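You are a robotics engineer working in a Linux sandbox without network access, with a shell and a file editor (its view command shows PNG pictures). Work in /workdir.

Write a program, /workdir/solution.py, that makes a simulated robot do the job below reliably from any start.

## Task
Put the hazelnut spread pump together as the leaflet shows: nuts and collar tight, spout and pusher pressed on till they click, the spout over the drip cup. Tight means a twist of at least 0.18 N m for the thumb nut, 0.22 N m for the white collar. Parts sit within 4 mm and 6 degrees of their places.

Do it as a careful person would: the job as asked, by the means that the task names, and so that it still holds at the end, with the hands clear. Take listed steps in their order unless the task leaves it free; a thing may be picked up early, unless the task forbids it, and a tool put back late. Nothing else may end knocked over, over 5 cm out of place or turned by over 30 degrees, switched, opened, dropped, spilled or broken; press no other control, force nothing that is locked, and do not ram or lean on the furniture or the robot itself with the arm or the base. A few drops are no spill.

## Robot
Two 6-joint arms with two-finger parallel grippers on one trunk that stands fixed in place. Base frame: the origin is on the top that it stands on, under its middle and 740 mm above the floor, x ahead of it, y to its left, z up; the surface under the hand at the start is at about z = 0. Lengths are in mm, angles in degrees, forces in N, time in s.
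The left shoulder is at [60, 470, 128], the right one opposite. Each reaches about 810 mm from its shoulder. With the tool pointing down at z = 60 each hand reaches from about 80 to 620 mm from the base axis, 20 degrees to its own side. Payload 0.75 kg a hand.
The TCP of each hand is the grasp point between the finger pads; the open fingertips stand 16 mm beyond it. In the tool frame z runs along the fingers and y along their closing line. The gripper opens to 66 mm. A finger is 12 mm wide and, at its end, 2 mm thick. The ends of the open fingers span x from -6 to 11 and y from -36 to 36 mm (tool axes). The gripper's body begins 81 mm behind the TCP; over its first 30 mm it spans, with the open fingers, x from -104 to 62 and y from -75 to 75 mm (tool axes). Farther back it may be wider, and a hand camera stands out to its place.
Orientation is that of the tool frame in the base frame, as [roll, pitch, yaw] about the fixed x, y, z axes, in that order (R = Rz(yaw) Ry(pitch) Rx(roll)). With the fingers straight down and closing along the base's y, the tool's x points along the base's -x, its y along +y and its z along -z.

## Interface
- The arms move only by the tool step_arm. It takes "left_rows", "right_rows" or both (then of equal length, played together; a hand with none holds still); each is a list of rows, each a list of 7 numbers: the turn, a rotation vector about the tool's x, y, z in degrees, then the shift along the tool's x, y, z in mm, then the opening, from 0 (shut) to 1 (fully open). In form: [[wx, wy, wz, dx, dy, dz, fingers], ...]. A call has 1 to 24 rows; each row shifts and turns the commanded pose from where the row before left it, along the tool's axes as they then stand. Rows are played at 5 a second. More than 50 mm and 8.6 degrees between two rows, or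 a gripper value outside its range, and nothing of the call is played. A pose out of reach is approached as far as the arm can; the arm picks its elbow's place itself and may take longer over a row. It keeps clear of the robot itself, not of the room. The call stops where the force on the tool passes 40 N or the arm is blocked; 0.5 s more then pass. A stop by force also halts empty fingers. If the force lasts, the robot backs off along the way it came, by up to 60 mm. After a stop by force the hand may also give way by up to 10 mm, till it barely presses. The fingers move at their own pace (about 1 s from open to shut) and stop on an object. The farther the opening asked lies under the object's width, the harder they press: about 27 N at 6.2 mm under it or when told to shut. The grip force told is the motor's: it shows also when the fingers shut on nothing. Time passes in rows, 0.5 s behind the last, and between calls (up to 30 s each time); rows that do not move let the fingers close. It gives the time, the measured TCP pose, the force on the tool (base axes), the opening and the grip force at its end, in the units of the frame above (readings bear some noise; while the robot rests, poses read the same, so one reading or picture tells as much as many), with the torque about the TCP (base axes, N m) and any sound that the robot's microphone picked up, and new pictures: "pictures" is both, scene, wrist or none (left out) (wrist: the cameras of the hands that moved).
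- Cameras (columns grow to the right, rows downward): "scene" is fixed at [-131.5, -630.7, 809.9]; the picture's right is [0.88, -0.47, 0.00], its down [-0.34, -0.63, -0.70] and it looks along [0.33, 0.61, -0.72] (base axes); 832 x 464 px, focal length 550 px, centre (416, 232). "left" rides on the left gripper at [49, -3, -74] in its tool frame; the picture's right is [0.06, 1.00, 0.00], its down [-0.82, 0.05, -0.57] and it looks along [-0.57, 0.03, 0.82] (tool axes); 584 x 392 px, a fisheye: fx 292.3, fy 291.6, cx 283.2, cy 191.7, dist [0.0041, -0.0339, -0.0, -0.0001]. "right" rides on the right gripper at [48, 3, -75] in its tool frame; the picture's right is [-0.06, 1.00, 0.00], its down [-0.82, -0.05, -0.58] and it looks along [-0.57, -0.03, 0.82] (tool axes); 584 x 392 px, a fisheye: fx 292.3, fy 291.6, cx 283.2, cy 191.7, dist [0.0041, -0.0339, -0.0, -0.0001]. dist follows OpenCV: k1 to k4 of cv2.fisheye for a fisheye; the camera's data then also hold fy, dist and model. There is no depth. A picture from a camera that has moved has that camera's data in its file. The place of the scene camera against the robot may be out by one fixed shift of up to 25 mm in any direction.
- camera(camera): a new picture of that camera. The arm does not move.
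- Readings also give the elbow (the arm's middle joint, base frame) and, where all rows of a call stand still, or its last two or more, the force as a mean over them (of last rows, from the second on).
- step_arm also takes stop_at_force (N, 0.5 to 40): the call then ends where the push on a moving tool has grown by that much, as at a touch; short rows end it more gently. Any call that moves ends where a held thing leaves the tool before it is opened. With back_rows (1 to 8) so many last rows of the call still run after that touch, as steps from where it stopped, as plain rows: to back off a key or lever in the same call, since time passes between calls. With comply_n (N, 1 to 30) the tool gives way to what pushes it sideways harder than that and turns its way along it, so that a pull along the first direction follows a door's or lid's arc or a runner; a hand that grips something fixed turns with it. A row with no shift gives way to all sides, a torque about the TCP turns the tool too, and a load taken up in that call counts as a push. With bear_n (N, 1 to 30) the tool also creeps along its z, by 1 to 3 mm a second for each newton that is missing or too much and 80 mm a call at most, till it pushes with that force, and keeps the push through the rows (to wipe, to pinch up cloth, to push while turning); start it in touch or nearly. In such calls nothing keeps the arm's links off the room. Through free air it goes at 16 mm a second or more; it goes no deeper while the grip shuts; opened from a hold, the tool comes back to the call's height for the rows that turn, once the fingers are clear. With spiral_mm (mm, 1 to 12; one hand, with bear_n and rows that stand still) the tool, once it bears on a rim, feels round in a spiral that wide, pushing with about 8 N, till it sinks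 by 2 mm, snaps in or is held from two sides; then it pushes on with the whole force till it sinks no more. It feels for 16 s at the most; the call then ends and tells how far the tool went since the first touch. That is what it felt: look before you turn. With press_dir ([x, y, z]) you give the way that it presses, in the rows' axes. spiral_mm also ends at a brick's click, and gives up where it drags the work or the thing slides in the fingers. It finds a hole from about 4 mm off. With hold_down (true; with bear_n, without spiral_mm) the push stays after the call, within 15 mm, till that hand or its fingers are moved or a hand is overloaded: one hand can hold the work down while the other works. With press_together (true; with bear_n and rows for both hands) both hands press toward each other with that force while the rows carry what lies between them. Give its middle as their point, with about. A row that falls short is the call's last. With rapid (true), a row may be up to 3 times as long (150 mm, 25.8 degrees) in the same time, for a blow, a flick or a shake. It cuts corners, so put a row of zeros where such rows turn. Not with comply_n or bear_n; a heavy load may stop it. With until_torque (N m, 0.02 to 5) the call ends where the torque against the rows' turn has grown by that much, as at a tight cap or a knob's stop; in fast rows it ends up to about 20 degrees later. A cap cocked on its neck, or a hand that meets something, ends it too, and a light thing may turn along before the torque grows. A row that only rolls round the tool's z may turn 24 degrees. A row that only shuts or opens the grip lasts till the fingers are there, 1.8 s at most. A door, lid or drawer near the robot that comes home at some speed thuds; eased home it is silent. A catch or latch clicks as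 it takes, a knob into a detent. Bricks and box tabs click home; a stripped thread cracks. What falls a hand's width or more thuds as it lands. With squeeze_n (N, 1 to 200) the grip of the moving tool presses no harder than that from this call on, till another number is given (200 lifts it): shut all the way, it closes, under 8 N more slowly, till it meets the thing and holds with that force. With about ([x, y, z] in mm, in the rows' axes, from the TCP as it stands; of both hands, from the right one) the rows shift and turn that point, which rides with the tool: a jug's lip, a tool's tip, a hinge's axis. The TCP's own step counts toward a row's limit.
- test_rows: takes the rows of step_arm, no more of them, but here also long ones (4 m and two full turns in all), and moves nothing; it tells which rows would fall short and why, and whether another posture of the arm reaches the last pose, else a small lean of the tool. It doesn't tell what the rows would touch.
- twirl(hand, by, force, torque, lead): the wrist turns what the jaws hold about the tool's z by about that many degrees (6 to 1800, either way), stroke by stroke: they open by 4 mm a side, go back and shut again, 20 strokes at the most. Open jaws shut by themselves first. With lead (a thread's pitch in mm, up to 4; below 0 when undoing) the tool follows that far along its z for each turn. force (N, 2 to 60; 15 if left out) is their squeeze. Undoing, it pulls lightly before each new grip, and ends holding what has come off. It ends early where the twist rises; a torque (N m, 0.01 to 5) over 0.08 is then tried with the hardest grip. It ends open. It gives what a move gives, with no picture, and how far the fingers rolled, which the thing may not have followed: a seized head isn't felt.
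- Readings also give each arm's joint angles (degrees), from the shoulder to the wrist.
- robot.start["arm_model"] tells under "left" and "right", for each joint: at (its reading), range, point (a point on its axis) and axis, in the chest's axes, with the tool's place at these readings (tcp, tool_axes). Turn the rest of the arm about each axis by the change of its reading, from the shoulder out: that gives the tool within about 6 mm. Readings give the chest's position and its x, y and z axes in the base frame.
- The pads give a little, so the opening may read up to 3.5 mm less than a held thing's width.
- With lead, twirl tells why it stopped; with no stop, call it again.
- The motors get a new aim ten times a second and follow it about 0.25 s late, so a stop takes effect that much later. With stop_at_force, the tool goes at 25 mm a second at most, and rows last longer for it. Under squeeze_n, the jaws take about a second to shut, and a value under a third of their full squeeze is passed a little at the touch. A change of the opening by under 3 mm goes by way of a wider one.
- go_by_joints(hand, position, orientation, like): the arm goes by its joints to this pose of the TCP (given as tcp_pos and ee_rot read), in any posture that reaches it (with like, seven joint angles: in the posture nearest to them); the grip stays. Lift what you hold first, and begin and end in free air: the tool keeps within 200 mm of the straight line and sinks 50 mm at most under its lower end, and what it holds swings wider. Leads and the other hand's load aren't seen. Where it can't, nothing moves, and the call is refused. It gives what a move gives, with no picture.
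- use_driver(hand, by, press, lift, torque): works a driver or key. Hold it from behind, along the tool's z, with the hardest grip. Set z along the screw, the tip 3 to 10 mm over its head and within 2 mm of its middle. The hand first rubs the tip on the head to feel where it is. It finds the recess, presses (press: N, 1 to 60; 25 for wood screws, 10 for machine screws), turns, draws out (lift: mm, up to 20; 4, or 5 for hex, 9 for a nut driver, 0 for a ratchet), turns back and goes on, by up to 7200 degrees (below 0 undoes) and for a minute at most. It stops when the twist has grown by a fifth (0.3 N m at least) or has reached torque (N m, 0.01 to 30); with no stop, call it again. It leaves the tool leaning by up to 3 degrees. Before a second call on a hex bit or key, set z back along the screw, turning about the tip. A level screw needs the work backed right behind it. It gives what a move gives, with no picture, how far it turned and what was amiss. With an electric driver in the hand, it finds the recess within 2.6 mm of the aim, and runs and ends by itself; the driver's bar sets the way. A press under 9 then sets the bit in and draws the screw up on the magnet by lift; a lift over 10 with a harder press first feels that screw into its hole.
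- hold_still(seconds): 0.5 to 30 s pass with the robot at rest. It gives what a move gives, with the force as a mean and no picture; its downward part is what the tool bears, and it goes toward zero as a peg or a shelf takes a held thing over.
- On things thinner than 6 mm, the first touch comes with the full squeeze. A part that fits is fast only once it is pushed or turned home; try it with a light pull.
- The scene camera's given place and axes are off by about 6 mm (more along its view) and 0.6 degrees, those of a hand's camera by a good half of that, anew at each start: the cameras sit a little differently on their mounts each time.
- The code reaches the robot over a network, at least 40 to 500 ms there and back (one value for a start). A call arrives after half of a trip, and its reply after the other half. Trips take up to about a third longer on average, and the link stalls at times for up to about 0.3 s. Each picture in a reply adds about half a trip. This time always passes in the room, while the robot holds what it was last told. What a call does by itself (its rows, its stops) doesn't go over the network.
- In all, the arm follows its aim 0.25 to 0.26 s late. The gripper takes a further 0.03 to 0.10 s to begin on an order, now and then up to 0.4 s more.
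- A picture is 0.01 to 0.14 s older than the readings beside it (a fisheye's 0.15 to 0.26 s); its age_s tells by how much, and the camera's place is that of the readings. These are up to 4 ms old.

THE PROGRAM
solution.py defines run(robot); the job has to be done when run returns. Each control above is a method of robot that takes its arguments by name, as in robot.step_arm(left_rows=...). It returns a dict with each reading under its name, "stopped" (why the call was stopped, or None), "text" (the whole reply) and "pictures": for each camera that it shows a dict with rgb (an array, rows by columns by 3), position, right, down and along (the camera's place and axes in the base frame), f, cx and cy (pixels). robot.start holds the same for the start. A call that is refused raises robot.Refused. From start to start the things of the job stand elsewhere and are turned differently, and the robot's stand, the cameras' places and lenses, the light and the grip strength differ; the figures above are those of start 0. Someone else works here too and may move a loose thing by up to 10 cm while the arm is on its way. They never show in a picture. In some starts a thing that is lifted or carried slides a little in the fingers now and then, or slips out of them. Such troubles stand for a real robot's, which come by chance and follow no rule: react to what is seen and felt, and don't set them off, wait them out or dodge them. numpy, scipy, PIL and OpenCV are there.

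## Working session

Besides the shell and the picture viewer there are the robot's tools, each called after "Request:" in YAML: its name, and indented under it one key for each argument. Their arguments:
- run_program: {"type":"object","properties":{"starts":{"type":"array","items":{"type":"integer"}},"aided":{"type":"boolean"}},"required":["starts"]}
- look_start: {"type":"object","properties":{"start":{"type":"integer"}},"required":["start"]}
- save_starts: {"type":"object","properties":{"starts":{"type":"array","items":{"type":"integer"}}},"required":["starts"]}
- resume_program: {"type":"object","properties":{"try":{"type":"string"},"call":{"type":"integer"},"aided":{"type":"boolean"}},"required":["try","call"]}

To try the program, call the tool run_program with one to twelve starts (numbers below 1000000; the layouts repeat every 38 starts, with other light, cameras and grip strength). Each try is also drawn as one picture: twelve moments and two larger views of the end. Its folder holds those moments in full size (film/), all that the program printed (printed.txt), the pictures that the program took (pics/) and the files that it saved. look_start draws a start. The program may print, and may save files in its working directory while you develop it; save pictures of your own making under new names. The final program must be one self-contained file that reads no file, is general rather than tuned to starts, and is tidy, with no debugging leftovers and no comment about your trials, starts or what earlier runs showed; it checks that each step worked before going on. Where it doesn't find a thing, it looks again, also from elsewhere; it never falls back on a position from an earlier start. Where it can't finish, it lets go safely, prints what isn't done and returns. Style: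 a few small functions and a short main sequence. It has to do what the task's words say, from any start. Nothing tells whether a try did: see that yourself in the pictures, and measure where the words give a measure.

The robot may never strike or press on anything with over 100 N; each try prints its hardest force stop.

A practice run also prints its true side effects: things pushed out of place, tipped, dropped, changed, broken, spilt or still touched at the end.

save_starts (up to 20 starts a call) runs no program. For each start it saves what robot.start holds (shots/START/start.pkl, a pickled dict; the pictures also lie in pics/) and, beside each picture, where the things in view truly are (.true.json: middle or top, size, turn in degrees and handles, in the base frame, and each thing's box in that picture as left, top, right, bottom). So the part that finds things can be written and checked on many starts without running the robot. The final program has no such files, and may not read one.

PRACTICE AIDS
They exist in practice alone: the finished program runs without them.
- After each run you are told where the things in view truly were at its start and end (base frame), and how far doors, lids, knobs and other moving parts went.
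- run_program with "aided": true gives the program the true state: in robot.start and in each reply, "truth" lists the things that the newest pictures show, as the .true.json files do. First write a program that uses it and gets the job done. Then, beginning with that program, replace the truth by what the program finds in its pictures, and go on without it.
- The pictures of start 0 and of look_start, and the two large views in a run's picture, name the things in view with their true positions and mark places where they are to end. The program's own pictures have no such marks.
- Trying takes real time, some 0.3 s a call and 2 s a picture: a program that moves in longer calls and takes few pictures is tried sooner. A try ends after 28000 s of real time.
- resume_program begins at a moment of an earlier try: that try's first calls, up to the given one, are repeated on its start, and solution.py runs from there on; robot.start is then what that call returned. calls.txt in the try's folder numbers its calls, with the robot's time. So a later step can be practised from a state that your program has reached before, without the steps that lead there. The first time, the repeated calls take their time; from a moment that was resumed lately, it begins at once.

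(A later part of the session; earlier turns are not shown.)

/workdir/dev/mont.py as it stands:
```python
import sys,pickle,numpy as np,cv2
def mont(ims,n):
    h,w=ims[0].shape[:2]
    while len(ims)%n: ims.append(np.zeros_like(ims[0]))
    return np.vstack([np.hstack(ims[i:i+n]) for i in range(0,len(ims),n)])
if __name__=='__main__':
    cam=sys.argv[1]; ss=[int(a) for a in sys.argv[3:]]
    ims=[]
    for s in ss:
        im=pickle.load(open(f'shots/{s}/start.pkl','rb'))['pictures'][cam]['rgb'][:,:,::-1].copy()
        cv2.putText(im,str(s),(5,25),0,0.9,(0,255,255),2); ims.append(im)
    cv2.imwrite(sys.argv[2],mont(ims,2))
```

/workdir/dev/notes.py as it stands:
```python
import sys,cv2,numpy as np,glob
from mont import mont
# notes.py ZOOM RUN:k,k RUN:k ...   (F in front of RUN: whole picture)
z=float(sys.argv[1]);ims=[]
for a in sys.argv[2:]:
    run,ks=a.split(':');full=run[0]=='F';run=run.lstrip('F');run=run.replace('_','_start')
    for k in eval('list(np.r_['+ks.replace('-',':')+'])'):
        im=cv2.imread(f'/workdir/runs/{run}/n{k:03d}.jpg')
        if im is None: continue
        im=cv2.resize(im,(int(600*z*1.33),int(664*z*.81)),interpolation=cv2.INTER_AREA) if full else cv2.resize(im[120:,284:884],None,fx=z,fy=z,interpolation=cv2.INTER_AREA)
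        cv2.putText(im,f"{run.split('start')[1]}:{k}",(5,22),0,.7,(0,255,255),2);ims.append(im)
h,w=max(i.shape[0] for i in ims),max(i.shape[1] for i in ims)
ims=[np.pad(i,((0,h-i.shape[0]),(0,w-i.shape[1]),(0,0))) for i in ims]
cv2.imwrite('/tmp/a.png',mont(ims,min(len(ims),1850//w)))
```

```bash
cd /workdir && cat src/f_planning.py src/g_looking.py
```

```text
# ---------------------------------------------------------------- planning

TURNS = np.arange(0, 360, 10)
LEANS = np.array([(lean, 0) for lean in (*range(-48, 49, 8), 60, 75, 90)]  # each with how far the hand keeps short of the part
                 + [(lean, short) for lean in (-48, -32, 32, 48) for short in (4, 8, 12)])
WORK_RANGE = np.array([(-25, 125), (-30, 66), (6, 165), (-120, 120), (15, 122), (-171, 171)])
APPROACH_GAP, RELEASE_GAP, SWING = 18, 10, 20
Grip = collections.namedtuple("Grip", "height width wall", defaults=[0])
Move = collections.namedtuple("Move", "cost hand grip end")
GRIPS = {"drip cup": Grip(12.5, 2.4, (26.5, 34)), "liner": Grip(79, 2.6, 47.8), "cover": Grip(17, 43), "thumb nut": Grip(12.5, 26.3),
         "barrel": Grip(118, 40.5), "ball": Grip(11, 15.5), "spring": Grip(60, 23), "piston": Grip(80, 11.5), "collar": Grip(18, 54),
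         "portion ring": Grip(12.5, 23.5), "spout": Grip(36, 10), "pusher": Grip(14, 39.5)}


def grips_of(part):
    """The tool's poses in a part's frame, by turn about the part's axis and by lean, and what speaks against each."""
    height, width, wall = GRIPS[part.name]
    turns, ways, sides = np.meshgrid(TURNS, range(len(LEANS)), [1, -1] if wall else [0], indexing="ij")
    (leans, short), off = np.moveaxis(LEANS[ways], -1, 0), np.resize(wall, 2)[turns // 90 % 2] * sides
    poses = (turn("z", turns) @ shift(-np.sign(leans) * short, off, height + np.minimum(abs(leans), 40) / 20)
             @ turn("y", 180 - leans) @ shift(z=-3.5 * (leans > 50)) @ inv(GRIP_POINT))
    cost = (leans / np.where(leans > 0, 24, 12)) ** 2 + np.where((turns % 90 > 0) & (not np.isscalar(wall)), np.inf, 0)
    cost += np.where((short > 0) & (not 20 < width < 30), np.inf, 4 * short)
    cost += 2 * np.cos(np.radians(turns)) ** 2 * (part.name == "cover")  # it cannot rock along the closing line
    balls = BODY_BALLS if wall else np.vstack([BODY_BALLS, finger_balls(width + 4)])
    for solid in part.solids:
        cost[(solid.distance(carry(inv(solid.place) @ poses, balls[:, :3])) < balls[:, 3]).any(-1)] = np.inf
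    return poses.reshape(len(TURNS), -1, 4, 4), cost.reshape(len(TURNS), -1)


class Bench:
    """The robot's hands and all that is known of the table."""

    def __init__(self, robot):
        self.robot, self.hands = robot, [Hand(robot, name) for name in SIDES]
        self.hands[0].other, self.hands[1].other = self.hands[::-1]
        self.scene, self.table, self.surveys, self.troubled = [], None, 0, False

    def named(self, name):
        return [thing for thing in self.scene if thing.name == name]

    @property
    def housing(self):
        return self.named("housing")[0]

    def clearance(self, hand, joints, gap, apart=None, load=()):
        """How near the arm, with points of a load in the tool's frame, comes to anything at each of these joint angles."""
        elbow, wrist, tool = shift(*hand.errors[6:9]) @ np.array(links(hand.side, joints + hand.errors[:6]))
        balls = np.vstack([finger_balls(gap), BODY_BALLS] + [(*point, 3) for point in load])
        forearm = np.linspace(elbow[:, :3, 3], wrist[:, :3, 3], 6, axis=1)
        points, radii = np.hstack([carry(tool, balls[:, :3]), forearm]), np.r_[balls[:, 3], [45] * 6]
        walls = np.where(points[..., 0] > 100, 60 - self.table.distance(carry(inv(self.table.place), points)), 99)
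        room = np.minimum(3 * points[..., 2] - 2 * radii, walls)
        for thing in self.scene:
            near = norm(points - thing.centre(), axis=-1) < thing.radius + 90
            if thing is not apart and near.any():
                room[near] = np.minimum(room[near], thing.distance(points[near]))
        return (room - radii).min(1)

    def strain(self, hand, part, tools, lift, gap, slant=0.15):
        """What speaks against each of these tool poses, to be reached from so much above; infinite where one won't do."""
        cost = np.where(abs(tools[..., 2, 1]) < slant, 0.0, np.inf)
        for height in (lift, lift / 2, 0):
            joints, reach = hand.solve(raised(tools, height))
            cost[((joints < WORK_RANGE[:, 0]) | (joints > WORK_RANGE[:, 1])).any(-1) | (reach > FARTHEST)] = np.inf
            left = np.isfinite(cost)
            if left.any():
                room = self.clearance(hand, joints[left], gap, part)
                cost[left] += (np.where(room < -4, np.inf, 3 / (1 + room.clip(0)) - 5 * room.clip(None, 0)) + (np.maximum(reach[left] - 555, 0) / 45) ** 2
                               + (joints[left, 3] / 120) ** 2 + (joints[left, 5] / 250) ** 2)
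        return cost

    def choose_grip(self, part, start, end, lift):
        """The best Move of a part from one pose to another, or to one that looks alike."""
        grips, cost = grips_of(part)
        width, best = GRIPS[part.name].width, Move(np.inf, None, None, None)
        opened = min(width + APPROACH_GAP, WIDEST)
        alike = range(len(TURNS)) if part.round else [0] if part.name == "spout" else [0, len(TURNS) // 2]
        for hand in self.hands:
            taking = cost + self.strain(hand, part, start @ grips, 45, opened)
            for earlier in part.gripped_as:
                taking += 2 * np.exp(-norm((start @ grips - earlier)[..., :3, :3], axis=(-1, -2)) ** 2 / 0.6)
            if np.isfinite(taking).any():
                leaving = self.strain(hand, part, end @ grips, lift, min(width + RELEASE_GAP, WIDEST))
                both = np.array([taking + np.roll(leaving, -k, 0) for k in alike])
                while both.min() < best.cost:
                    k, i, j = np.unravel_index(both.argmin(), both.shape)
                    if hand.may_reach(start @ grips[i, j], opened):
                        best = Move(both.min(), hand, grips[i, j], end @ turn("z", TURNS[alike[k]]))
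                    both[:, i, j] = np.inf
        return best

    def free_spots(self, part):
        """Upright poses on the table with room around them, first those that both hands reach well."""
        spots = np.transpose(grid(np.arange(100, 501, 25), np.arange(-400, 401, 25), [12]))
        room = np.min([t.distance(spots) for t in self.scene if not t.rides_on(part)]
                      + [-self.table.distance(carry(inv(self.table.place), spots))], 0)
        middle = part.middle * (1, 1, 0)
        spots = spots[room > norm((part.hull - middle)[:, :2], axis=1).max() + 25]
        while len(spots):
            spot = spots[norm((spots - (230, 0, 12)) * (1, 1.5, 0), axis=1).argmin()]
            spots = spots[norm(spots - spot, axis=1) > 70]
            for yaw in [0] if part.round else range(0, 360 if part.name == "spout" else 180, 60):
                yield shift(*spot[:2]) @ turn("z", yaw) @ shift(*-middle)

    def choose_ferry(self, part, end, lift):
        """The first Move of two that take a part to a pose by way of the table, where an awkward grip matters less."""
        best, least = Move(np.inf, None, None, None), np.inf
        for count, spot in enumerate(self.free_spots(part)):
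            if least < 5 + count / 2:
                break
            if (move := self.choose_grip(part, part.pose, spot, 45)).cost / 2 < least:
                if (cost := 2 + move.cost / 2 + self.choose_grip(part, spot, end, lift).cost) < least:
                    best, least = move, cost
        return best._replace(cost=least)

    def choose_stroke(self, part):
        """The hand, its pose in the part's frame and the rolls from there, for turning a part about its axis."""
        best, rolls, (height, width, _) = (0, None, None, None), np.arange(-150, 151, 10), GRIPS[part.name]
        seat = self.housing.pose @ part.seat
        for hand, lean, aside in itertools.product(self.hands, range(0, 43, 3), (0, 30, -30)):
            x, y, _ = carry(inv(seat), hand.shoulder)
            middle = (turn("z", np.degrees(np.arctan2(-y, -x)) + aside) @ shift(z=height + lean / 20)
                      @ turn("y", 180 - lean) @ shift(z=-GRIP_POINT[2, 3]))
            tools = seat @ np.concatenate([middle @ turn("z", rolls), turn("z", [SWING, -SWING]) @ middle])
            fine = np.isfinite(self.strain(hand, part, tools, 8, width + RELEASE_GAP, min(0.27, 9 / width)))
            fine = fine[:-2] & fine[-2:].all()
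            first, last = rolls[~fine & (rolls <= 0)].max(initial=-160) + 10, rolls[~fine & (rolls >= 0)].min(initial=160) - 10
            if first <= -20 <= 20 <= last and (merit := (last - first) / (1 + lean / 10 + abs(aside) / 200)) > best[0]:
                best = merit, hand, middle, (first, last)
        if not best[0]:
            raise Trouble(f"no hand can turn the {part.name}")
        return best[1:]

    def go_to(self, hand, pose):
        """Takes a hand to a pose, or somewhat above it, over everything; the other hand makes room."""
        if abs(hand.other.goal - REST).max() > 1:
            self.park(hand.other)
        across = self.way_across(hand, pose)
        hand.play(np.vstack([across, hand.rise(pose, max(hand.tool(across[-1])[2, 3] - pose[2, 3], 0))[-2::-1]]), still=3)

    def way_across(self, hand, pose):
        """Takes a hand up; gives its path from there to above a pose."""
        hand.start_anew()
        load = carry(hand.load.place, hand.load.hull[::9]) if hand.load else np.zeros((0, 3))
        low, ways = np.vstack([finger_balls(hand.gap())[:, :3], BODY_BALLS[:, :3] * 1.2, load]), []
        for height, tuck in itertools.product(OVER_ALL + np.arange(0, 161, 40), (0, 0.5, 1)):
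            up, down = (hand.rise(p, max(height - carry(p, low)[:, 2].min(), 0)) for p in (hand.pose, pose))
            between = (up[-1] + down[-1]) / 2
            between += tuck * (REST - between) * (0, 1, 1, 0, 1, 0)
            across = np.vstack([hand.arc(up[-1], between), hand.arc(between, down[-1])])
            ways.append((self.clearance(hand, np.vstack([up[-1:], across]), hand.gap(), hand.load, load).min(), up, across))
            if ways[-1][0] > 25:
                break
        room, up, across = max(ways, key=lambda way: way[0])
        if room < 25: note("travel", hand.name, len(ways), room)  # dev
        if room < 3:
            raise Trouble("there is no free way for the hand")
        hand.play(up[1:], still=0)
        hand.fix_aim()
        return across

    def park(self, hand):
        across = self.way_across(hand, hand.tool(REST))
        hand.play(np.vstack([across, hand.arc(across[-1], REST)]))
# ---------------------------------------------------------------- keeping track of things

SURVEY = np.array([REST, (20, -5, 75, -10, 90, -90), (25, 5, 65, -20, 120, -110), (45, -10, 80, -15, 100, -110),
                   (65, 5, 70, -30, 95, -110), (72, -10, 80, -20, 110, -55), (80, -20, 90, 0, 115, 20), (50, 5, 65, 20, 115, 40),
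                   (15, 10, 60, 30, 120, 60), (30, -10, 85, 25, 115, 25), (40, -20, 90, 0, 110, -45), (20, -10, 80, 5, 120, -45),
                   (15, -20, 90, -5, 115, -20)])
LARGE = ["housing", "leaflet", "liner", "block", "cover", "barrel", "collar", "drip cup", "pusher"]
SMALL = ["portion ring", "thumb nut", "thumb nut", "piston", "spout", "spring"]
BALL_REST = shift(93, 0, 27)
AS_HELD, SLIPPED = (0.5, 0.5, 1, 0.25, 0.5, 0.25), (2, 4, 3, 3, 0.8, 3)
SLIPS = as_pose(np.transpose(grid([0], np.arange(-9, 9.1, 3), [0], np.arange(-5, 5.1), [0], np.arange(-5, 8.1))))
IN_VIEW, AS_BEFORE = (0.25, 0.25, 1, 3, 3, 1.5), (0.05, 0.05, 0.1, 0.4, 0.4, 0.3)
PLAY = collections.defaultdict(lambda: (0.5, 0.5, 0.01, 0.6, 0.6, 0.7), {
    "drip cup": (1, 1, 2, 1.5, 1.5, 1), "cover": (0.15, 0.15, 0.4, 0.6, 0.6, 0.3), "barrel": (0.2, 0.2, 0.01, 0.6, 0.6, 0.5),
    "piston": (2.5, 2.5, 0.01, 1, 1, 1.5), "spout": (2, 2, 4, 1, 1, 1.5), "pusher": (2, 2, 0.01, 1, 1, 1.5)})
SEEN = 0.27


def look_over_table(bench):
    """Pictures of the whole table, by one empty hand after the other; each time from somewhat other places."""
    shots, aside = [], np.sin(2.2 * bench.surveys) * np.array([6, 0, 0, 0, 0, -20])
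    bench.surveys += 1
    for hand in [hand for hand in bench.hands if not hand.load]:
        hand.opening = WIDEST
        for joints in SURVEY + aside:
            hand.play(hand.arc(hand.goal, joints), still=3)
            shots.append(hand.look())
        hand.play(hand.arc(hand.goal, REST), still=0)
    return shots


def find_things(bench, shots):
    """Finds all things on the table that these pictures do not show in their known places."""
    things = [thing for thing in bench.scene if thing.name != "stand"]
    for thing in things:
        if thing.base is None and thing.place is not NOWHERE and refit(thing, best_views(shots, thing.centre(), 7), bench.scene, 8) < 0.35:
            thing.put(NOWHERE)
    plan = Plan(shots, [thing for thing in things if thing.pose[2, 3] > -100])
    bench.table = bench.table or plan.table()
    for thing in [thing for thing in things if thing.place is NOWHERE]:
        merit = find(thing, plan, bench.scene, bench.table)
        note("found", thing.name, merit, thing.pose[:3, 3], thing.pose[2, 2], things=[thing])  # dev
        if thing.name == "ball" and merit < 0.2:
            thing.base, thing.place = bench.named("block")[0], BALL_REST


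def survey(bench):
    """Calibrates the arms and finds all things."""
    for hand in bench.hands:
        hand.play(np.vstack([hand.arc(hand.goal, drawn_in := np.r_[hand.goal[0], REST[1:]]), hand.arc(drawn_in, REST)]))
        hand.fix_aim()
    shots = look_over_table(bench)
    for hand in bench.hands:
        sight_camera(hand, [shot for shot in shots if shot.arm is hand])
    calibrate(bench.hands, shots)
    for hand in bench.hands:
        hand.table_tint = table_tint([shot for shot in shots if shot.arm is hand])
    large = [Thing(name, NOWHERE) for name in LARGE]
    bench.table, bench.scene = None, [Thing("stand", np.eye(4))] + large
    find_things(bench, shots)
    recalibrate(bench.hands, shots, bench.scene, [t for t in large if t.name != "leaflet" and t.place is not NOWHERE])
    bench.scene += [Thing(name, NOWHERE) for name in SMALL]
    find_things(bench, shots)
    bench.scene.append(ball := Thing("ball", BALL_REST))
    ball.base = bench.named("block")[0]


def check_on_table(bench, hand, part, earlier=()):
    """Finds a part anew close to where it was, and waits till it keeps still; gives the picture."""
    thing = part.base or part
    expected = thing.place
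    for _ in range(5):
        before, shot = thing.centre(), hand.look()
        refit(thing, [*earlier, shot], bench.scene, 3 if earlier else 8, UNDER_HAND)
        merit = match(thing, [shot], bench.scene)
        note("  on table", merit, thing.centre() - before, shot=shot, things=[part])  # dev
        if merit > SEEN and norm(thing.centre() - before) < 3.5:
            return shot
        if merit <= SEEN and not earlier:
            break
        hand.call("hold_still", seconds=1)
        earlier = ()
    thing.put(expected)
    thing.miss()
    raise Trouble(f"the {part.name} is not where it was")


def check_load(bench, hand):
    """Finds how the load sits in the fingers: as before, unless another pose fits better by enough. Gives the picture."""
    part, shot, pivot, before, fits = hand.load, hand.look(), hand.pose @ GRIP_POINT, hand.load.place, []
    for spread, slips in ((AS_HELD, None), (SLIPPED, None), (SLIPPED, SLIPS)):
        part.place = before
        if slips is not None:
            slide(part, [shot], bench.scene, about(pivot, slips))
        fit([shot], bench.scene, [(part, pivot, spread)], passes=(2, 1.5, 1) if spread is AS_HELD else (4, 2.5, 1.5, 1))
        change = as_steps(about(shift(*-pivot[:3, 3]), part.pose @ inv(hand.pose @ before)))
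        change[5] = max(change[5], -0.25 * change[5])  # sliding down is the likeliest
        doubt = 0.045 * (spread is SLIPPED) + norm(change) * (0.03 if part.name in ("drip cup", "ball", "spring") else 0.014)
        fits.append((match(part, [shot], bench.scene), doubt, part.place))
    merit, _, part.place = max(fits, key=lambda f: f[0] - f[1])
    note("  load", np.array([f[0] for f in fits]).round(2).tolist(), hand.gap(), "kept" if part.place is fits[0][2] else "SLIP", as_steps(inv(GRIP_POINT) @ part.place @ inv(before) @ GRIP_POINT), shot=shot, things=[part])  # dev
    if not hand.holds() or merit < 0.15:
        raise Trouble(f"the {part.name} does not sit in the fingers")
    return shot


def measure_pump(bench, shots):
    """Finds the pump, and each part within its play, as these shots have it: so the arm's remaining errors drop out."""
    housing, parts, before = bench.housing, [t for t in bench.scene if t.base is bench.housing], bench.housing.pose
    housing.lay_down()
    for part in parts:
        part.place = part.seat
    slide(housing, shots, bench.scene, sideways(7))
    pivots = [(part, part.pose @ shift(z=110 * (part.name == "barrel")), PLAY[part.name]) for part in parts]
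    fit(shots, bench.scene, [(housing, housing.pose @ shift(z=100), IN_VIEW)] + pivots, CAMERA_SLACK)
    merit = match(housing, shots, bench.scene)
    for shot in shots: note("  pump", merit, as_steps(inv(before) @ housing.pose), shot=shot, things=[housing] + parts, parts=True)  # dev
    if merit < SEEN:
        housing.put(before)
        raise Trouble("the pump is not where it was")
    return shots


def view_pump(bench, hand, tool):
    """Measures the pump with the empty hand, from either side of a tool pose over it; gives the pictures."""
    spot = np.minimum(tool[:3, 3], (np.inf, np.inf, 100))
    for height, dip in sorted(itertools.product(range(25, 200, 20), range(0, 61, 15)), key=sum):
        dipped = tool @ about(shift(*WRIST_POINT), turn("y", dip))
        views = np.array([hand.rise(dipped @ shift(y=y), height)[-1] for y in (0, 35, -35)])
        _, down, along = carry(inv(hand.tool(views[0]) @ hand.mount()), spot)
        if down > -0.5 * along and bench.clearance(hand, views, WIDEST).min() > 15:
            break
    else:
        raise Trouble("the hand finds no view of the pump")
    note("view", height, dip)  # dev
    hand.opening, shots = WIDEST, []
    bench.go_to(hand, hand.tool(views[0]))
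    for joints in views[1:]:
        hand.play(hand.arc(hand.goal, joints), still=3)
        shots.append(hand.look())
    return measure_pump(bench, shots)


def check_seat(bench, hand, part):
    """Looks whether a part sits in the pump: from where the hand is and, in doubt, from elsewhere."""
    with contextlib.suppress(Trouble):
        if match(part, measure_pump(bench, [hand.look()]), bench.scene) > SEEN or part.name in ("ball", "spring"):
            return
    if match(part, view_pump(bench, hand, raised(hand.pose, -50)), bench.scene, trust=30) < SEEN:
        part.put(NOWHERE)
        raise Trouble(f"the {part.name} is not in its place")
```

```bash
cd /workdir && cat src/h_handling.py src/i_job.py
```

```text
# ---------------------------------------------------------------- handling parts

SEARCH = ((0, 3), (1.5, 3), (-1.5, 4), (3, 4), (0, 6))  # offsets toward the camera, and how widely to feel round there


def take(bench, hand, part, grip):
    """Grips a part where it is and lifts it."""
    hand.opening = min(GRIPS[part.name].width + APPROACH_GAP, WIDEST)
    bench.go_to(hand, raised(part.pose @ grip, 40))
    shot = check_on_table(bench, hand, part)
    part.gripped_as.append(part.pose @ grip)
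    hand.settle(part.pose @ grip, near=0.8)
    check_on_table(bench, hand, part, [shot])
    hand.settle(part.pose @ grip, near=2)
    hand.grip(0)
    aside = (inv(grip) @ inv(part.pose) @ hand.pose)[1, 3]
    hand.load, hand.taken_from = part, (part.pose, part.base)
    part.put(shift(*hand.pose[:3, 1] * aside) @ part.pose, hand)
    hand.lift(55)
    check_load(bench, hand)


def bring(bench, hand, pose):
    """Takes the load to a pose in free air and looks how it sits now; gives the picture."""
    bench.go_to(hand, pose @ inv(hand.load.place))
    return check_load(bench, hand)


def tips_of(part):
    """The points of a held part that have to hit their mark, in the tool's frame."""
    return (part.place @ np.array(STUDS if part.name == "cover" else [np.eye(4)]))[:, :3, 3]


def feel_round(hand, radius, off=(0, 0, 0)):
    """Rubs the load round from the wrist, in a spiral out and in again, and turns it to and fro a little."""
    centre, tip, poses = hand.meant(), tips_of(hand.load).mean(0), []
    for share in np.linspace(0, 1, 33)[1:]:
        turned = about(shift(*carry(centre, tip)), turn("z", 1.5 * np.sin(16 * np.pi * share))) @ centre
        poses.append(swung(turned, WRIST_POINT, tip, off + radius * np.sin(np.pi * share) * turn("z", 1000 * share)[:3, 0]))
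    hand.play(hand.solve(np.array(poses))[0], still=3)


def descend(hand, target, entry, end):
    """Lowers the load till it bears on something or is past its end; gives its height over the target."""
    part, heights, clicks = hand.load, [np.inf], hand.clicks
    tool, tip = target @ inv(part.place), tips_of(part).mean(0)
    while (height := part.pose[2, 3] - target[2, 3]) > end - 2.5 and hand.clicks == clicks:
        note("    lower", height, "push", hand.push(), (carry(hand.pose, tips_of(part)) - carry(tool, tips_of(part)))[:, :2].ravel(), as_steps(inv(tool) @ hand.pose)[:3], hand.joints() - hand.goal - hand.bias, things=[part])  # dev
        if not hand.holds():
            raise Trouble(f"the {part.name} has left the fingers")
        if hand.push() > (3 if height > heights[-1] - 1.2 else 6) or sum(h < height + 2 for h in heights) > 7:
            break
        heights.append(height)
        drop = 2.5 if height > entry - 5 or hand.push() > 1.5 else np.clip((height - end) / 2, 2.5, 12)
        hand.nudge(tool, tip, drop, 0.5 * (height > entry + 2))
    return height


def lower(bench, hand, target, entry, end, short=3.5):
    """Lowers the load, which enters at one height over the target and rests at another; it feels for the way in."""
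    part, to_camera = hand.load, unit(hand.pose[:3, 0] * (1, 1, 0))
    for count, (aside, radius) in enumerate(SEARCH):
        shifted = shift(*aside * to_camera) @ target
        if outside := part.pose[2, 3] - target[2, 3] > entry - 10:
            if count:
                hand.lift(15)
                check_load(bench, hand)
            hand.settle(raised(shifted, entry + 5) @ inv(part.place), tips_of(part))
        if descend(hand, shifted, entry, end) < end + short and part.name != "drip cup":  # its height tells too little
            return
        off = (carry(shifted @ inv(part.place), tips_of(part)) - carry(hand.pose, tips_of(part))).mean(0) * (1, 1, 0)
        note("   feel", aside, radius, off)  # dev
        feel_round(hand, radius, off * (outside and norm(off) < 4))
        if descend(hand, shifted, entry, end) < end + short:
            return
        hand.ease()
    raise Trouble(f"the {part.name} does not go in")


def press_home(hand, target):
    """Presses the load down, harder and harder, till it has clicked."""
    part, before = hand.load, np.inf
    tool, tip = target @ inv(part.place), tips_of(part).mean(0)
    for force in (12, 20, 30):
        for _ in range(20):
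            height = part.pose[2, 3] - target[2, 3]
            note("    press", height, "push", hand.push(), (carry(hand.pose, tip) - carry(tool, tip))[:2], as_steps(inv(tool) @ hand.pose)[:3], hand.joints() - hand.goal - hand.bias, things=[part])  # dev
            if hand.clicks or not hand.holds():
                return
            if hand.push() > force or height < -28:
                break
            blocked, before = height > before - 1 and hand.push() > 2, height
            hand.nudge(tool, tip, 0.5 if blocked else 2, 0.4, 2 * blocked)
        feel_round(hand, 2.5)


def let_go(hand):
    hand.load = None
    hand.ease()
    hand.grip(hand.gap() + RELEASE_GAP)
    hand.lift(50)


def set_down(bench, hand, pose, base=None):
    """Puts the load down on the table, or on a thing."""
    part = hand.load
    with contextlib.suppress(Trouble):
        bring(bench, hand, raised(pose, 30))
    if norm((part.pose - pose)[:2, 3]) < 20:
        with contextlib.suppress(Trouble):
            hand.settle(raised(pose, 8) @ inv(part.place), tips_of(part), near=1)
            any(descend(hand, pose, 0, 0) < 2.5 for _ in range(3))
    if norm((part.pose - pose)[:3, 3]) > 20:
        raise Trouble(f"the {part.name} cannot be put down")
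    part.put(pose, base)
    let_go(hand)


def shut_on(hand, part, squeeze=200):
    hand.grip(0, squeeze)
    if not hand.spans(part):
        raise Trouble(f"the fingers have missed the {part.name}")


def tighten(hand, part, axis):
    """Turns on in small steps, till the twist is well over what is asked for; gives the most twist and the turn."""
    thread, twists = THREADS[part.name], [0]
    shut_on(hand, part)
    while len(twists) < 9 and twists[-1] < 1.7 * thread.tight:
        hand.play([hand.solve(about(axis, turn("z", -thread.step)) @ hand.meant())[0]], still=1)
        twists.append(hand.twist())
    note("  tighten", np.round(twists, 2).tolist(), hand.gap(), hand.reply[hand.name + "_ft_force"], things=[part])  # dev
    return max(twists), thread.step * (len(twists) - 1)


def screw(bench, part):
    """Turns a part down its thread, stroke by stroke, and tightens it: the twist has to show in several grips."""
    hand, middle, (first, last) = bench.choose_stroke(part)
    thread, home, opened = THREADS[part.name], SEATS[part.name], GRIPS[part.name].width + RELEASE_GAP
    lean, twists, meets = np.degrees(np.arccos(min(-middle[2, 2], 1))), [], part.seat[2, 3] <= home
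    note("strokes", hand.name, first, last, lean, hand.solve(bench.housing.pose @ part.seat @ middle))  # dev

    def axis():
        return moved_to(bench.housing.pose @ part.seat, part.pose[:3, 3])

    def roll():
        return as_steps(inv(axis() @ middle) @ hand.meant())[2]

    hand.opening = min(opened, WIDEST)
    bench.go_to(hand, raised(axis() @ middle, 25))
    for count in range(int(500 * (part.seat[2, 3] - home) / thread.pitch / (last - first)) + 14):
        if count % 4 == 0:
            hand.roll(-roll(), still=3)
            measure_pump(bench, [hand.look()])
        begin = -SWING if meets else first if count else 0
        hand.roll(begin - roll(), still=2)
        if meets:
            start = axis() @ turn("z", SWING) @ middle
            hand.play(hand.arc(hand.goal, hand.solve(moved_to(start, hand.meant()[:3, 3]))[0]))
            hand.settle(start, near=0.9)
            twist, turned = tighten(hand, part, axis())
            if meets := twist > 0.5 * thread.tight:
                twists.append(twist)
            if sum(t > thread.tight * max(1.1, 1.6 - 0.08 * len(twists)) for t in twists) > 1 + lean / 12:
                let_go(hand)
                return check_seat(bench, hand, part)
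        else:
            hand.settle(axis() @ middle @ turn("z", begin), near=1.1)
            shut_on(hand, part, thread.squeeze if lean < 7 else 12)
            to_go = 360 * (part.seat[2, 3] - home) / thread.pitch
            stopped = not hand.roll(last - begin, 24 if count and to_go > last - begin + 100 else 10, until_torque=0.12)
            turned = (roll() - begin) * (1 - lean / 200)
            meets = to_go - turned < 400 * stopped
            note("  stroke", count, turned, stopped, meets, hand.twist(), (hand.pose - axis() @ middle)[:3, 3], hand.gap(), things=[part])  # dev
        part.place = part.seat = raised(part.seat, max(-thread.pitch * turned / 360, home - part.seat[2, 3]))
        hand.grip(opened)
        if norm((hand.pose - axis() @ middle)[:2, 3]) > 4:
            hand.lift(25)
    raise Trouble(f"the {part.name} does not get tight")


def point_spout(bench, spout):
    """Turns the spout, with the piston, till it points over the middle of the drip cup."""
    for _ in range(2):
        _, hand, grip, _ = bench.choose_grip(spout, spout.pose, bench.housing.pose @ spout.seat, 25)
        if hand is None:
            return
        view_pump(bench, hand, spout.pose @ grip)
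        note("  spout", as_steps(spout.place), things=[spout])  # dev
        if abs(off := as_steps(spout.place)[2]) < 2.2:
            return
        hand.opening = GRIPS[spout.name].width + APPROACH_GAP
        bench.go_to(hand, raised(spout.pose @ grip, 25))
        hand.settle(spout.pose @ grip, near=0.8)
        shut_on(hand, spout)
        hand.play([hand.solve(about(spout.pose, turn("z", -off)) @ hand.meant())[0]], still=3)
        let_go(hand)

# ---------------------------------------------------------------- the job

Step = collections.namedtuple("Step", "name onto spot entry end")
Thread = collections.namedtuple("Thread", "pitch tight squeeze step")
SEATS = {"drip cup": 7, "liner": 13.5, "cover": 107, "thumb nut": 113, "barrel": 23, "ball": 30, "spring": 32, "piston": 99.5,
         "collar": 121, "portion ring": 149, "spout": 177.5, "pusher": 203}
THREADS = {"thumb nut": Thread(1, 0.18, 200, 5), "collar": Thread(2.7, 0.22, 16, 2.5)}
CLICKING = ("spout", "pusher")
STEPS = [Step("drip cup", "housing", (0, -102), 2, 0), Step("liner", "housing", (0, 0), 69, 0), Step("cover", "housing", (0, 0), 20, 0),
         Step("thumb nut", "housing", (72, 0), 14, 6), Step("thumb nut", "housing", (-72, 0), 14, 6),
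         Step("barrel", "cover", (0, 0), 108, 0), Step("ball", "barrel", (0, 0), 116, 119), Step("spring", "barrel", (0, 0), 113, 68),
         Step("piston", "barrel", (0, 0), 45.5, 0), Step("collar", "piston", (0, 0), 47, 5.5), Step("portion ring", "piston", (0, 0), 42.5, 0),
         Step("spout", "piston", (0, 0), 16, 0), Step("pusher", "spout", (0, 0), 12, 0)]


def target_of(bench, step, seat):
    """The seat in the pump, shifted with the top of the part that it goes onto."""
    onto, pose = bench.named(step.onto)[0], bench.housing.pose @ seat
    if onto is bench.housing:
        return pose
    top = (0, 0, onto.hull[:, 2].max())
    return shift(*(carry(onto.pose, top) - carry(bench.housing.pose @ onto.seat, top))[:2]) @ pose


def choose_move(bench, step, part):
    end = bench.housing.pose @ shift(*step.spot, SEATS[step.name] + step.end)
    return bench.choose_grip(part, part.pose, end, max(step.entry - step.end, 0) + 20)


def fetch(bench, step, part):
    """Takes a part in a grip that also suits its seat, if need be by way of the table; gives the seat as turned for that grip."""
    move = choose_move(bench, step, part)
    if part.name in ("spring", "portion ring") and part.pose[2, 2] < 0.5:
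        end_for_end = shift(*part.middle) @ turn("y", 180) @ shift(*-part.middle)
        part.put(part.pose @ end_for_end)
        if move.cost < (other := choose_move(bench, step, part)).cost:
            part.put(part.pose @ end_for_end)
        move = min(move, other, key=lambda m: m.cost)
    if move.cost > 5.5 and part.name != "ball":
        end = bench.housing.pose @ shift(*step.spot, SEATS[step.name] + step.end)
        ferry = bench.choose_ferry(part, end, max(step.entry - step.end, 0) + 20)
        note("ferry?", move.cost, ferry.cost)  # dev
        if ferry.cost < move.cost:
            note("== ferry", step.name, ferry.hand.name, ferry.end[:3, 3], "lean", np.degrees(np.arcsin(-ferry.grip[2, 0])))  # dev
            take(bench, ferry.hand, part, ferry.grip)
            set_down(bench, ferry.hand, ferry.end)
            move = choose_move(bench, step, part)
    if move.hand is None:
        part.miss()
        raise Trouble(f"no hand can take the {part.name} to its place")
    note("==", step.name, move.cost, move.hand.name, move.hand.solve(part.pose @ move.grip), move.hand.solve(move.end @ move.grip), "lean", np.degrees(np.arcsin(-move.grip[2, 0])))  # dev
    seat = raised(inv(bench.housing.pose) @ move.end, -step.end)
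    view_pump(bench, move.hand, raised(move.end, step.entry - step.end) @ move.grip)
    take(bench, move.hand, part, move.grip)
    return seat


def insert(bench, step, part, seat):
    """Brings the held part into its seat and lets it go there."""
    hand, housing = part.base, bench.housing
    shot = bring(bench, hand, raised(target_of(bench, step, seat), step.entry + 18))
    before = housing.pose  # dev
    fit([shot], bench.scene, [(housing, housing.pose @ shift(z=100), AS_BEFORE)], passes=(2.5, 1.5, 1))
    merit = match(housing, [shot], bench.scene, trust=30)
    note("  over", merit, as_steps(inv(before) @ housing.pose), shot=shot, things=[t for t in bench.scene if t.rides_on(housing)] + [part])  # dev
    if merit < SEEN:
        raise Trouble("the pump is not where it was")
    target, hand.clicks = target_of(bench, step, seat), 0
    if part.name in CLICKING:
        lower(bench, hand, target, step.entry, step.end, short=step.entry - 4)
        with contextlib.suppress(Trouble):
            press_home(hand, target)
        if not hand.clicks:
            raise Trouble(f"the {part.name} does not click")
    else:
        for _ in range(3):
            lower(bench, hand, target, step.entry, step.end)
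            check_load(bench, hand)
            if part.pose[2, 3] - target[2, 3] < step.end + 5:
                break
        else:
            raise Trouble(f"the {part.name} slides in the fingers")
    part.base, part.place = housing, raised(seat, step.end * (part.name in THREADS))
    part.seat = part.place
    let_go(hand)
    check_seat(bench, hand, part)


def clear_hands(bench):
    """Puts back what the hands hold, and takes them out of the way."""
    for hand in bench.hands:
        if hand.holds():
            hand.lift(40)
            set_down(bench, hand, *hand.taken_from)
        elif hand.opening == 0:
            if hand.load:
                hand.load.put(NOWHERE)
            let_go(hand)
    for hand in bench.hands:
        bench.park(hand)


def do_step(bench, step):
    """Does a step of the leaflet, as far as it is not done; after trouble it first looks over the table."""
    if bench.troubled:
        clear_hands(bench)
        find_things(bench, look_over_table(bench))
    loose = [t for t in bench.named(step.name) if t.base is not bench.housing]
    part = next((t for t in bench.named(step.name) if t not in loose and np.allclose(t.seat[:2, 3], step.spot)), None)
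    if part is None:
        part = min(loose, key=lambda t: choose_move(bench, step, t).cost) if len(loose) > 1 else loose[0]
        insert(bench, step, part, fetch(bench, step, part))
    if part.name in THREADS:
        screw(bench, part)
    if part.name == "spout":
        point_spout(bench, part)


def persist(work, bench, *details):
    """Does some work, trying again after trouble; tells whether it got done."""
    for attempt in range(ATTEMPTS):
        bench.troubled = attempt > 0
        try:
            work(bench, *details)
            return True
        except (Trouble, bench.robot.Refused) as trouble:
            print(f"Trouble: {trouble}")
            note("TROUBLE", trouble)  # dev
    return False


ATTEMPTS = 5


def run(robot):
    bench, to_do = Bench(robot), STEPS
    if persist(survey, bench):
        to_do = list(itertools.dropwhile(lambda step: persist(do_step, bench, step), STEPS))
        persist(clear_hands, bench)
    print("Not done: " + ", ".join(step.name for step in to_do) if to_do else "The pump is put together.")
```

```bash
cd /workdir/dev && cat lg.sh; ls ../runs | tail -14; grep -n -E "==|TROUBLE|on table" ../runs/031_start80/printed.txt | tail -32 | cut -c1-170
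```

```text
#!/bin/bash
# lg.sh RUN FROMCALL TOCALL [pattern to drop] [width]
awk -v a=$2 -v b=$3 '{ if (match($0,/^\[[0-9]+ /)) c=substr($0,2,RLENGTH-2)+0; else if ($1=="TEXT"||$1=="STOP") c=$2+0; if (c>=a && c<=b) print }' /workdir/runs/$1/log.txt | grep -v "${4:-      settle\|found\|  lower \|allow a\|stops so}" | sed 's/array//g; s/  */ /g; s/\[ /[/g; s/ \]/]/g; s/\([0-9]\.[0-9]\)[0-9]\{4,\}/\1/g; s/out of reach, approached as far as the arm can//; s/ spri:0.00\| ball:0.00//g' | cut -c1-${5:-210}
030_start47
030_start65
031_start101
031_start103
031_start105
031_start110
031_start112
031_start77
031_start79
031_start80
031_start82
031_start85
031_start86
031_start95
```

```bash
cd /workdir/dev && grep -n -E "==|TROUBLE|on table|load|found|ferry" ../runs/031_start110/printed.txt | sed -n 28,70p | cut -c1-200
```

```text
(no output)
```

```bash
cd /workdir/dev && ls ../runs/031_start110; grep -n -E "==|TROUBLE|on table|load|ferry" ../runs/031_start110/log.txt | sed 's/array//g; s/  */ /g' | sed -n 12,50p | cut -c1-200
```

```text
calls.txt
film
film.png
log.pkl
log.txt
n001.jpg
n002.jpg
n003.jpg
n004.jpg
n005.jpg
n006.jpg
n007.jpg
n008.jpg
n009.jpg
n010.jpg
n011.jpg
n012.jpg
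n013.jpg
n014.jpg
n015.jpg
n016.jpg
n017.jpg
n018.jpg
n019.jpg
n020.jpg
n021.jpg
n022.jpg
n023.jpg
n024.jpg
n025.jpg
n026.jpg
n027.jpg
n028.jpg
n029.jpg
n030.jpg
n031.jpg
n032.jpg
n033.jpg
n034.jpg
n035.jpg
n036.jpg
n037.jpg
n038.jpg
n039.jpg
n040.jpg
n041.jpg
n042.jpg
n043.jpg
n044.jpg
n045.jpg
n046.jpg
n047.jpg
n048.jpg
n049.jpg
n050.jpg
n051.jpg
n052.jpg
n053.jpg
n054.jpg
n055.jpg
n056.jpg
n057.jpg
n058.jpg
n059.jpg
n060.jpg
n061.jpg
n062.jpg
n063.jpg
n064.jpg
n065.jpg
n066.jpg
n067.jpg
n068.jpg
n069.jpg
n070.jpg
n071.jpg
n072.jpg
n073.jpg
n074.jpg
n075.jpg
n076.jpg
n077.jpg
n078.jpg
n079.jpg
n080.jpg
n081.jpg
n082.jpg
n083.jpg
n084.jpg
n085.jpg
n086.jpg
n087.jpg
n088.jpg
n089.jpg
n090.jpg
n091.jpg
n092.jpg
n093.jpg
n094.jpg
n095.jpg
n096.jpg
n097.jpg
n098.jpg
n099.jpg
n100.jpg
n101.jpg
n102.jpg
n103.jpg
n104.jpg
n105.jpg
n106.jpg
n107.jpg
n108.jpg
n109.jpg
n110.jpg
n111.jpg
n112.jpg
n113.jpg
n114.jpg
n115.jpg
n116.jpg
n117.jpg
n118.jpg
n119.jpg
n120.jpg
n121.jpg
pics
printed.txt
solution.py
states.pkl
step0.pkl
step1.pkl
step10.pkl
step11.pkl
step12.pkl
step2.pkl
step3.pkl
step4.pkl
step5.pkl
step6.pkl
step7.pkl
step8.pkl
step9.pkl
survey.pkl
svy.pkl
81:[134 248] <17> load [0.55, 0.55, 0.55] 2.3 kept [-0.2 -0.1 0.1 0. 0.1 0.1] | mine [ -2.8 -1.9 140.9] t1.2 true [ -2. -2. 141.] t1 y-128 [93.0, 189.0]
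107:[157 278] <18> load [0.45, 0.51, 0.51] 2.3 kept [-0.1 0.4 -0.1 0. -0.1 -0. ] | mine [ 0.6 0.1 59.8] t1.0 true [ 1. 0. 60.] t0 y-128 [13.0, 107.0]
110:[161 284] == cover 2.69 left (([ 26.9, 17. , 111.8, 26.3, 34. , -53. ]), 388.3606390284933) (([ 60.8, 37.8, 54.2, -14.6, 70.8, 44.2]), 564.3401914993896) lean 24.0
114:[172 304] <22> on table 0.54 [ 0.4 -0.4 -0.4] | mine-true [-2. 1.6 -0.9] t0.0/0
120:[176 310] <23> on table 0.5 [-0. -0. -0.] | mine-true [-2.1 1.6 -0.9] t0.0/0
123:[179 314] <24> load [0.53, 0.54, 0.53] 42.4 kept [-0.1 -0.1 -0.1 -0.3 0.1 -0. ] | mine-true [-2.3 2.1 -0.7] t0.3/0
124:[183 322] <25> load [0.48, 0.48, 0.48] 42.4 kept [ 0.1 -0.1 0.1 -0. 0.2 0. ] | mine [ -2. -1.8 179.9] t2.0 true [ -2. -2. 181.] t2 y-1 [166.0, 197.0]
140:[195 338] <27> load [0.54, 0.53, 0.53] 42.4 kept [-0. 0. 0.2 0. -0. 0.1] | mine [ 0.2 -0.1 117.3] t0.2 true [ 1. 0. 119.] t0 y-1 [107.0, 131.0]
147:[203 344] == thumb nut 4.79 left (([ 37.1, 13.3, 127. , -24.7, 74. , 153. ]), 323.73339875581854) (([58.7, 36.3, 61.3, 2.7, 42.8, -1.2]), 549.6411164870918) lean 40.0
151:[215 366] <31> on table 0.6 [-0.2 0.5 -0.2] | mine-true [-2.3 2.5 -0.2] t0.0/0
157:[219 372] <32> on table 0.49 [-0.1 0.2 -0.3] | mine-true [-2.4 2.7 -0.5] t0.0/0
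160:[222 376] <33> load [0.46, 0.52, 0.53] 26.8 kept [-0. 0.3 0.1 -0.1 0. -0. ] | mine-true [-1.8 2.7 -0.5] t1.3/1
161:[227 386] <34> load [0.48, 0.57, 0.57] 26.8 SLIP [ 0.1 1.9 -0.2 0.3 -0.1 -0.4] | mine [ 68.2 0.1 185.5] t0.8 true [ 70. 1. 185.] t3 y86 [176.0, 193.0]
182:[246 418] <36> load [0.57, 0.59, 0.59] 26.9 kept [-0. 0.2 0.1 -0. 0. -0. ] | mine [ 69.4 -0.8 147.3] t0.4 true [ 72. 0. 147.] t0 y85 [139.0, 155.0]
200:[261 443] <37> load [0.52, 0.56, 0.56] 26.9 kept [ 0. 0.4 -0.1 0.1 -0. 0.1] | mine [ 70.2 -0.8 127.5] t0.4 true [ 72. 0. 127.] t0 y86 [119.0, 135.0]
249:[334 588] ferry? 9.27 7.24
250:[334 588] == ferry thumb nut left [150. 75. 0.] lean -32.0
251:[341 610] <43> on table 0.63 [-0.4 0. -0.2] | mine-true [-1.1 2.5 -0.2] t0.0/0
256:[344 614] <44> on table 0.49 [-0.2 0. -0.3] | mine-true [-1.2 2.5 -0.5] t0.0/0
260:[346 619] TROUBLE stopped in row 7 (left hand): the held thing left the tool; the commanded pose is now the measured one
262:[409 711] ferry? inf inf
263:[409 711] TROUBLE no hand can take the thumb nut to its place
265:[469 823] ferry? inf inf
266:[469 823] TROUBLE no hand can take the thumb nut to its place
268:[475 852] == barrel 1.8 right (([ 1.9, 17. , 90.4, 0.5, 47.7, -10.1]), 466.239576129669) (([54.7, 23.9, 75.2, -1.4, 55.8, -5.9]), 513.2930146476712) lean 24.0
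272:[486 870] <47> on table 0.54 [ 1. -0.8 1. ] | mine-true [-2.2 0.6 1. ] t0.0/0
278:[490 876] <48> on table 0.46 [-0.3 -0.1 0.5] | mine-true [-2.5 0.5 1.5] t0.0/0
281:[493 881] <49> load [0.53, 0.53, 0.53] 40.4 kept [-0. -0. 0. -0.1 -0. -0. ] | mine-true [-3.1 1.2 2.1] t0.3/1
282:[497 888] <50> load [0.51, 0.51, 0.51] 40.4 kept [ 0. 0. -0. -0. 0. -0.] | mine [ 4. -0.8 221.4] t0.7 true [ 3. 0. 220.] t1 y-32 [159.0, 282.0]
319:[530 933] <52> load [0.5, 0.51, 0.51] 40.3 kept [-0. -0.3 0. -0.1 -0.1 0.1] | mine [ 0.6 0.7 86.3] t1.0 true [ 0. 0. 85.] t1 y-33 [24.0, 147.0]
322:[534 938] == ball 2.47 right (([19.9, 22.2, 96.8, -3.3, 43.6, -2.1]), 443.60832357697046) (([54.9, 29.5, 60.6, -2.7, 72.7, -4.5]), 550.0152327591796) lean 16.0
326:[545 955] <56> on table 0.66 [ 2. -0.5 0.7] | mine-true [-1.9 1.3 0.6] t0.0/0
332:[549 961] <57> on table 0.59 [ 0.1 -0.1 0.2] | mine-true [-1.8 1.2 0.8] t0.0/0
335:[552 966] <58> load [0.38, 0.42, 0.43] 14.2 kept [-0. -0. 0. -0.1 0. -0.1] | mine-true [-2.4 1.3 1.1] t0.3/0
336:[556 972] <59> load [0.31, 0.53, 0.56] 14.2 SLIP [-0. 0.2 0. 1.6 0.1 -2.6] | mine [ 6.7 -3.7 191.2] t1.5 true [ 5. -2. 188.] t2 y10 [180.0, 197.0]
350:[567 987] <61> load [0.45, 0.45, 0.48] 14.2 kept [ 0. -0. -0. -0. -0.1 -0. ] | mine [ -0.1 -0.8 152.5] t0.4 true [ -2. 0. 150.] t1 y10 [141.0, 158.0]
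354:[571 992] == spring 1.5 right (([ 49.2, -7.3, 132.5, -3.7, 37.5, -0.9]), 296.08098164060635) (([54.9, 29.4, 60.8, -2.7, 72.5, -4.4]), 549.5060822318164) lean 16.0
358:[582 1010] <65> on table 0.64 [ 0.1 -1.1 -0.2] | mine-true [-2.5 1.7 -0.3] t0.0/0
364:[586 1016] <66> on table 0.48 [ 0.2 0.2 -0.7] | mine-true [-2.3 2. -1.1] t0.0/0
```

```bash
cd /workdir/dev && grep -E "==|TROUBLE|on table" ../runs/031_start80/log.txt | sed 's/array//g; s/  */ /g' | tail -22 | cut -c1-170
```

```text
[553 949] == spring 3.24 right (([ 3.6, -13.1, 140.6, 11.2, 72.9, -151.8]), 259.84932499433233) (([53.2, 23.4, 72.3, 1.7, 60. , -7.2]), 522.096014097618) lean 24.0
[565 969] <78> on table 0.53 [ 0.1 -0.1 -0.1] | mine-true [-1.4 0.2 -0.2] t0.0/0
[569 974] <79> on table 0.51 [-0.5 0.3 -1.3] | mine-true [-1.9 0.6 -1.5] t0.0/0
[597 1014] == piston 1.36 right (([32.9, 37.5, 64. , -3. , 53.9, 3.8]), 543.065002277724) (([55. , 23. , 69.1, -3.8, 63.4, 6.2]), 530.4764162945127) lean 24.0
[608 1030] <87> on table 0.47 [0.8 0.1 0. ] | mine-true [ 1.6 -1.6 -0.2] t0.0/0
[611 1034] <88> on table 0.51 [0.9 0.2 0.2] | mine-true [ 2.4 -1.3 -0. ] t0.0/0
[646 1081] == ferry collar right [100. 125. 0.] lean 60.0
[650 1111] <94> on table 0.77 [0.1 2.7 0.2] | mine-true [0.4 1. 0.2] t0.0/0
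[655 1118] <95> on table 0.22 [-0.1 -0.1 0. ] | mine-true [0.4 0.9 0.2] t0.0/0
[657 1120] <96> on table 0.26 [ 2.5 4.3 -0.3] | mine-true [ 2.8 5.2 -0.1] t0.0/0
[657 1120] TROUBLE the collar is not where it was
[717 1210] == ferry collar right [ 175. -175. 0.] lean 60.0
[721 1247] <97> on table 0.79 [0.5 2.9 0.1] | mine-true [0.6 1.2 0.1] t0.0/0
[725 1253] <98> on table 0.34 [ 0.8 -3.3 1.6] | mine-true [ 1.4 -2. 1.7] t0.0/0
[727 1256] <99> on table 0.28 [ 1.4 6.8 -1.7] | mine-true [ 2.8 4.8 -0. ] t0.0/0
[729 1258] <100> on table 0.23 [ 0.2 0.3 -0.1] | mine-true [ 3. 5.1 -0.1] t0.0/0
[729 1258] TROUBLE the collar is not where it was
[789 1350] == ferry collar right [ 175. -175. 0.] lean 60.0
[793 1387] <101> on table 0.79 [0.1 2.5 0.1] | mine-true [0.4 1.2 0.1] t0.0/0
[797 1393] <102> on table 0.24 [-0. -0.1 0.1] | mine-true [0.4 1.1 0.2] t0.0/0
[799 1396] <103> on table 0.25 [ 2.4 4. -0.4] | mine-true [ 2.8 5.1 -0.3] t0.0/0
[799 1396] TROUBLE the collar is not where it was
```

```bash
cd /workdir/dev && ./lg.sh 031_start110 334 350 "allow a" 230 | head -30; python3 notes.py .75 031_110:43,44 031_80:94,95
```

```text
[334 588] <42> pump 0.6 [0. 0.1 -0. -0.3 -0.5 -0.6] line:0.00 cove:0.54 drip:0.57 thum:0.51 | mine [72.2 0.3 121.] t0.3 true [72. 0. 121.] t0 y61 [113.0, 129.0]
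saved step3.pkl at call 334
[334 588] ferry? 9.27 7.24
[334 588] == ferry thumb nut left [150. 75. 0.] lean -32.0
[341 610] <43> on table 0.63 [-0.4 0. -0.2] | mine-true [-1.1 2.5 -0.2] t0.0/0
[341 610] settle 0 [3.2 -2. 48.6] [-0.3 -3.3 -0.1] [-0.3 -0.4 0.1 -0.1 0.2 -0.3] 1.11
[342 613] settle 1 [0.5 -1.5 7.9] [0.2 -0.8 0.2] [-0.3 -0.3 -0.2 0. 0.1 -0.7] 1.37
[343 614] settle 2 [-0. -0.8 1.6] [0.3 -0.4 -0.2] [-0.3 -0.1 -0.1 0.1 -0.1 -0.4] 0.89
[343 614] settled 2 0.83 1.6 [0.3 -0.4 -0.2]
[344 614] <44> on table 0.49 [-0.2 0. -0.3] | mine-true [-1.2 2.5 -0.5] t0.0/0
[344 614] settle 0 [0.2 -0.8 1.9] [0.3 -0.4 -0.3] [-0.3 -0.1 -0.1 0.1 -0.1 -0.4] 0.89
[344 614] settled 0 0.85 1.86 [0.3 -0.4 -0.3]
 STOP 346 stopped in row 7 (left hand): the held thing left the tool; the commanded pose is now the measured one
[346 619] TROUBLE stopped in row 7 (left hand): the held thing left the tool; the commanded pose is now the measured one
```

View /tmp/a.png

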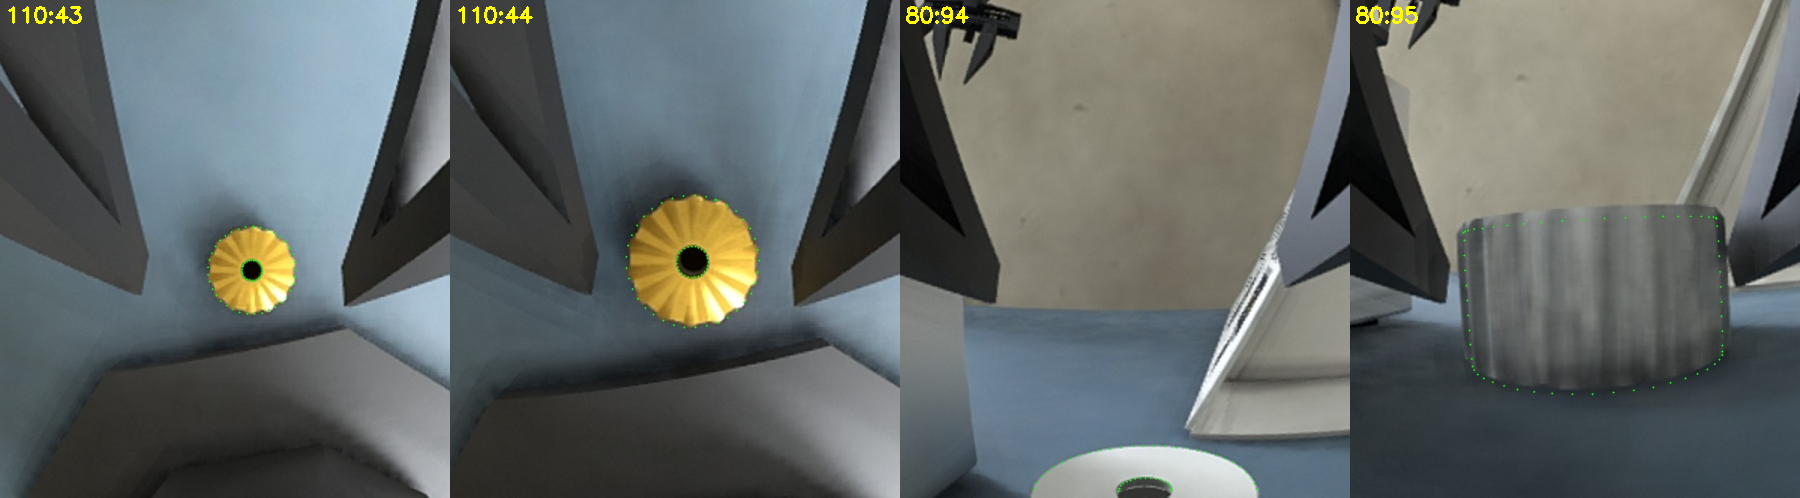

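```bash
cd /workdir/runs && for r in 028* 029* 031*; do n=$(grep -c "STOP.*left the tool" $r/log.txt); if [ $n -gt 0 ]; then echo $r $n; grep -B400 "STOP.*left the tool" $r/log.txt | grep -E "== |STOP.*left the tool" | sed 's/array//g; s/  */ /g' | grep -B1 STOP | cut -c1-60,150-220; fi; done
```

```text
029_start53 1
[272 453] == thumb nut 1.02 left (([ 24.4, 25.4, 94.9, 3.7, 9) lean 0.0
 STOP 292 stopped (left hand): the held thing left the tool;
031_start110 1
[334 588] == ferry thumb nut left [150. 75. 0.] lean -32.0
 STOP 346 stopped in row 7 (left hand): the held thing left 
```

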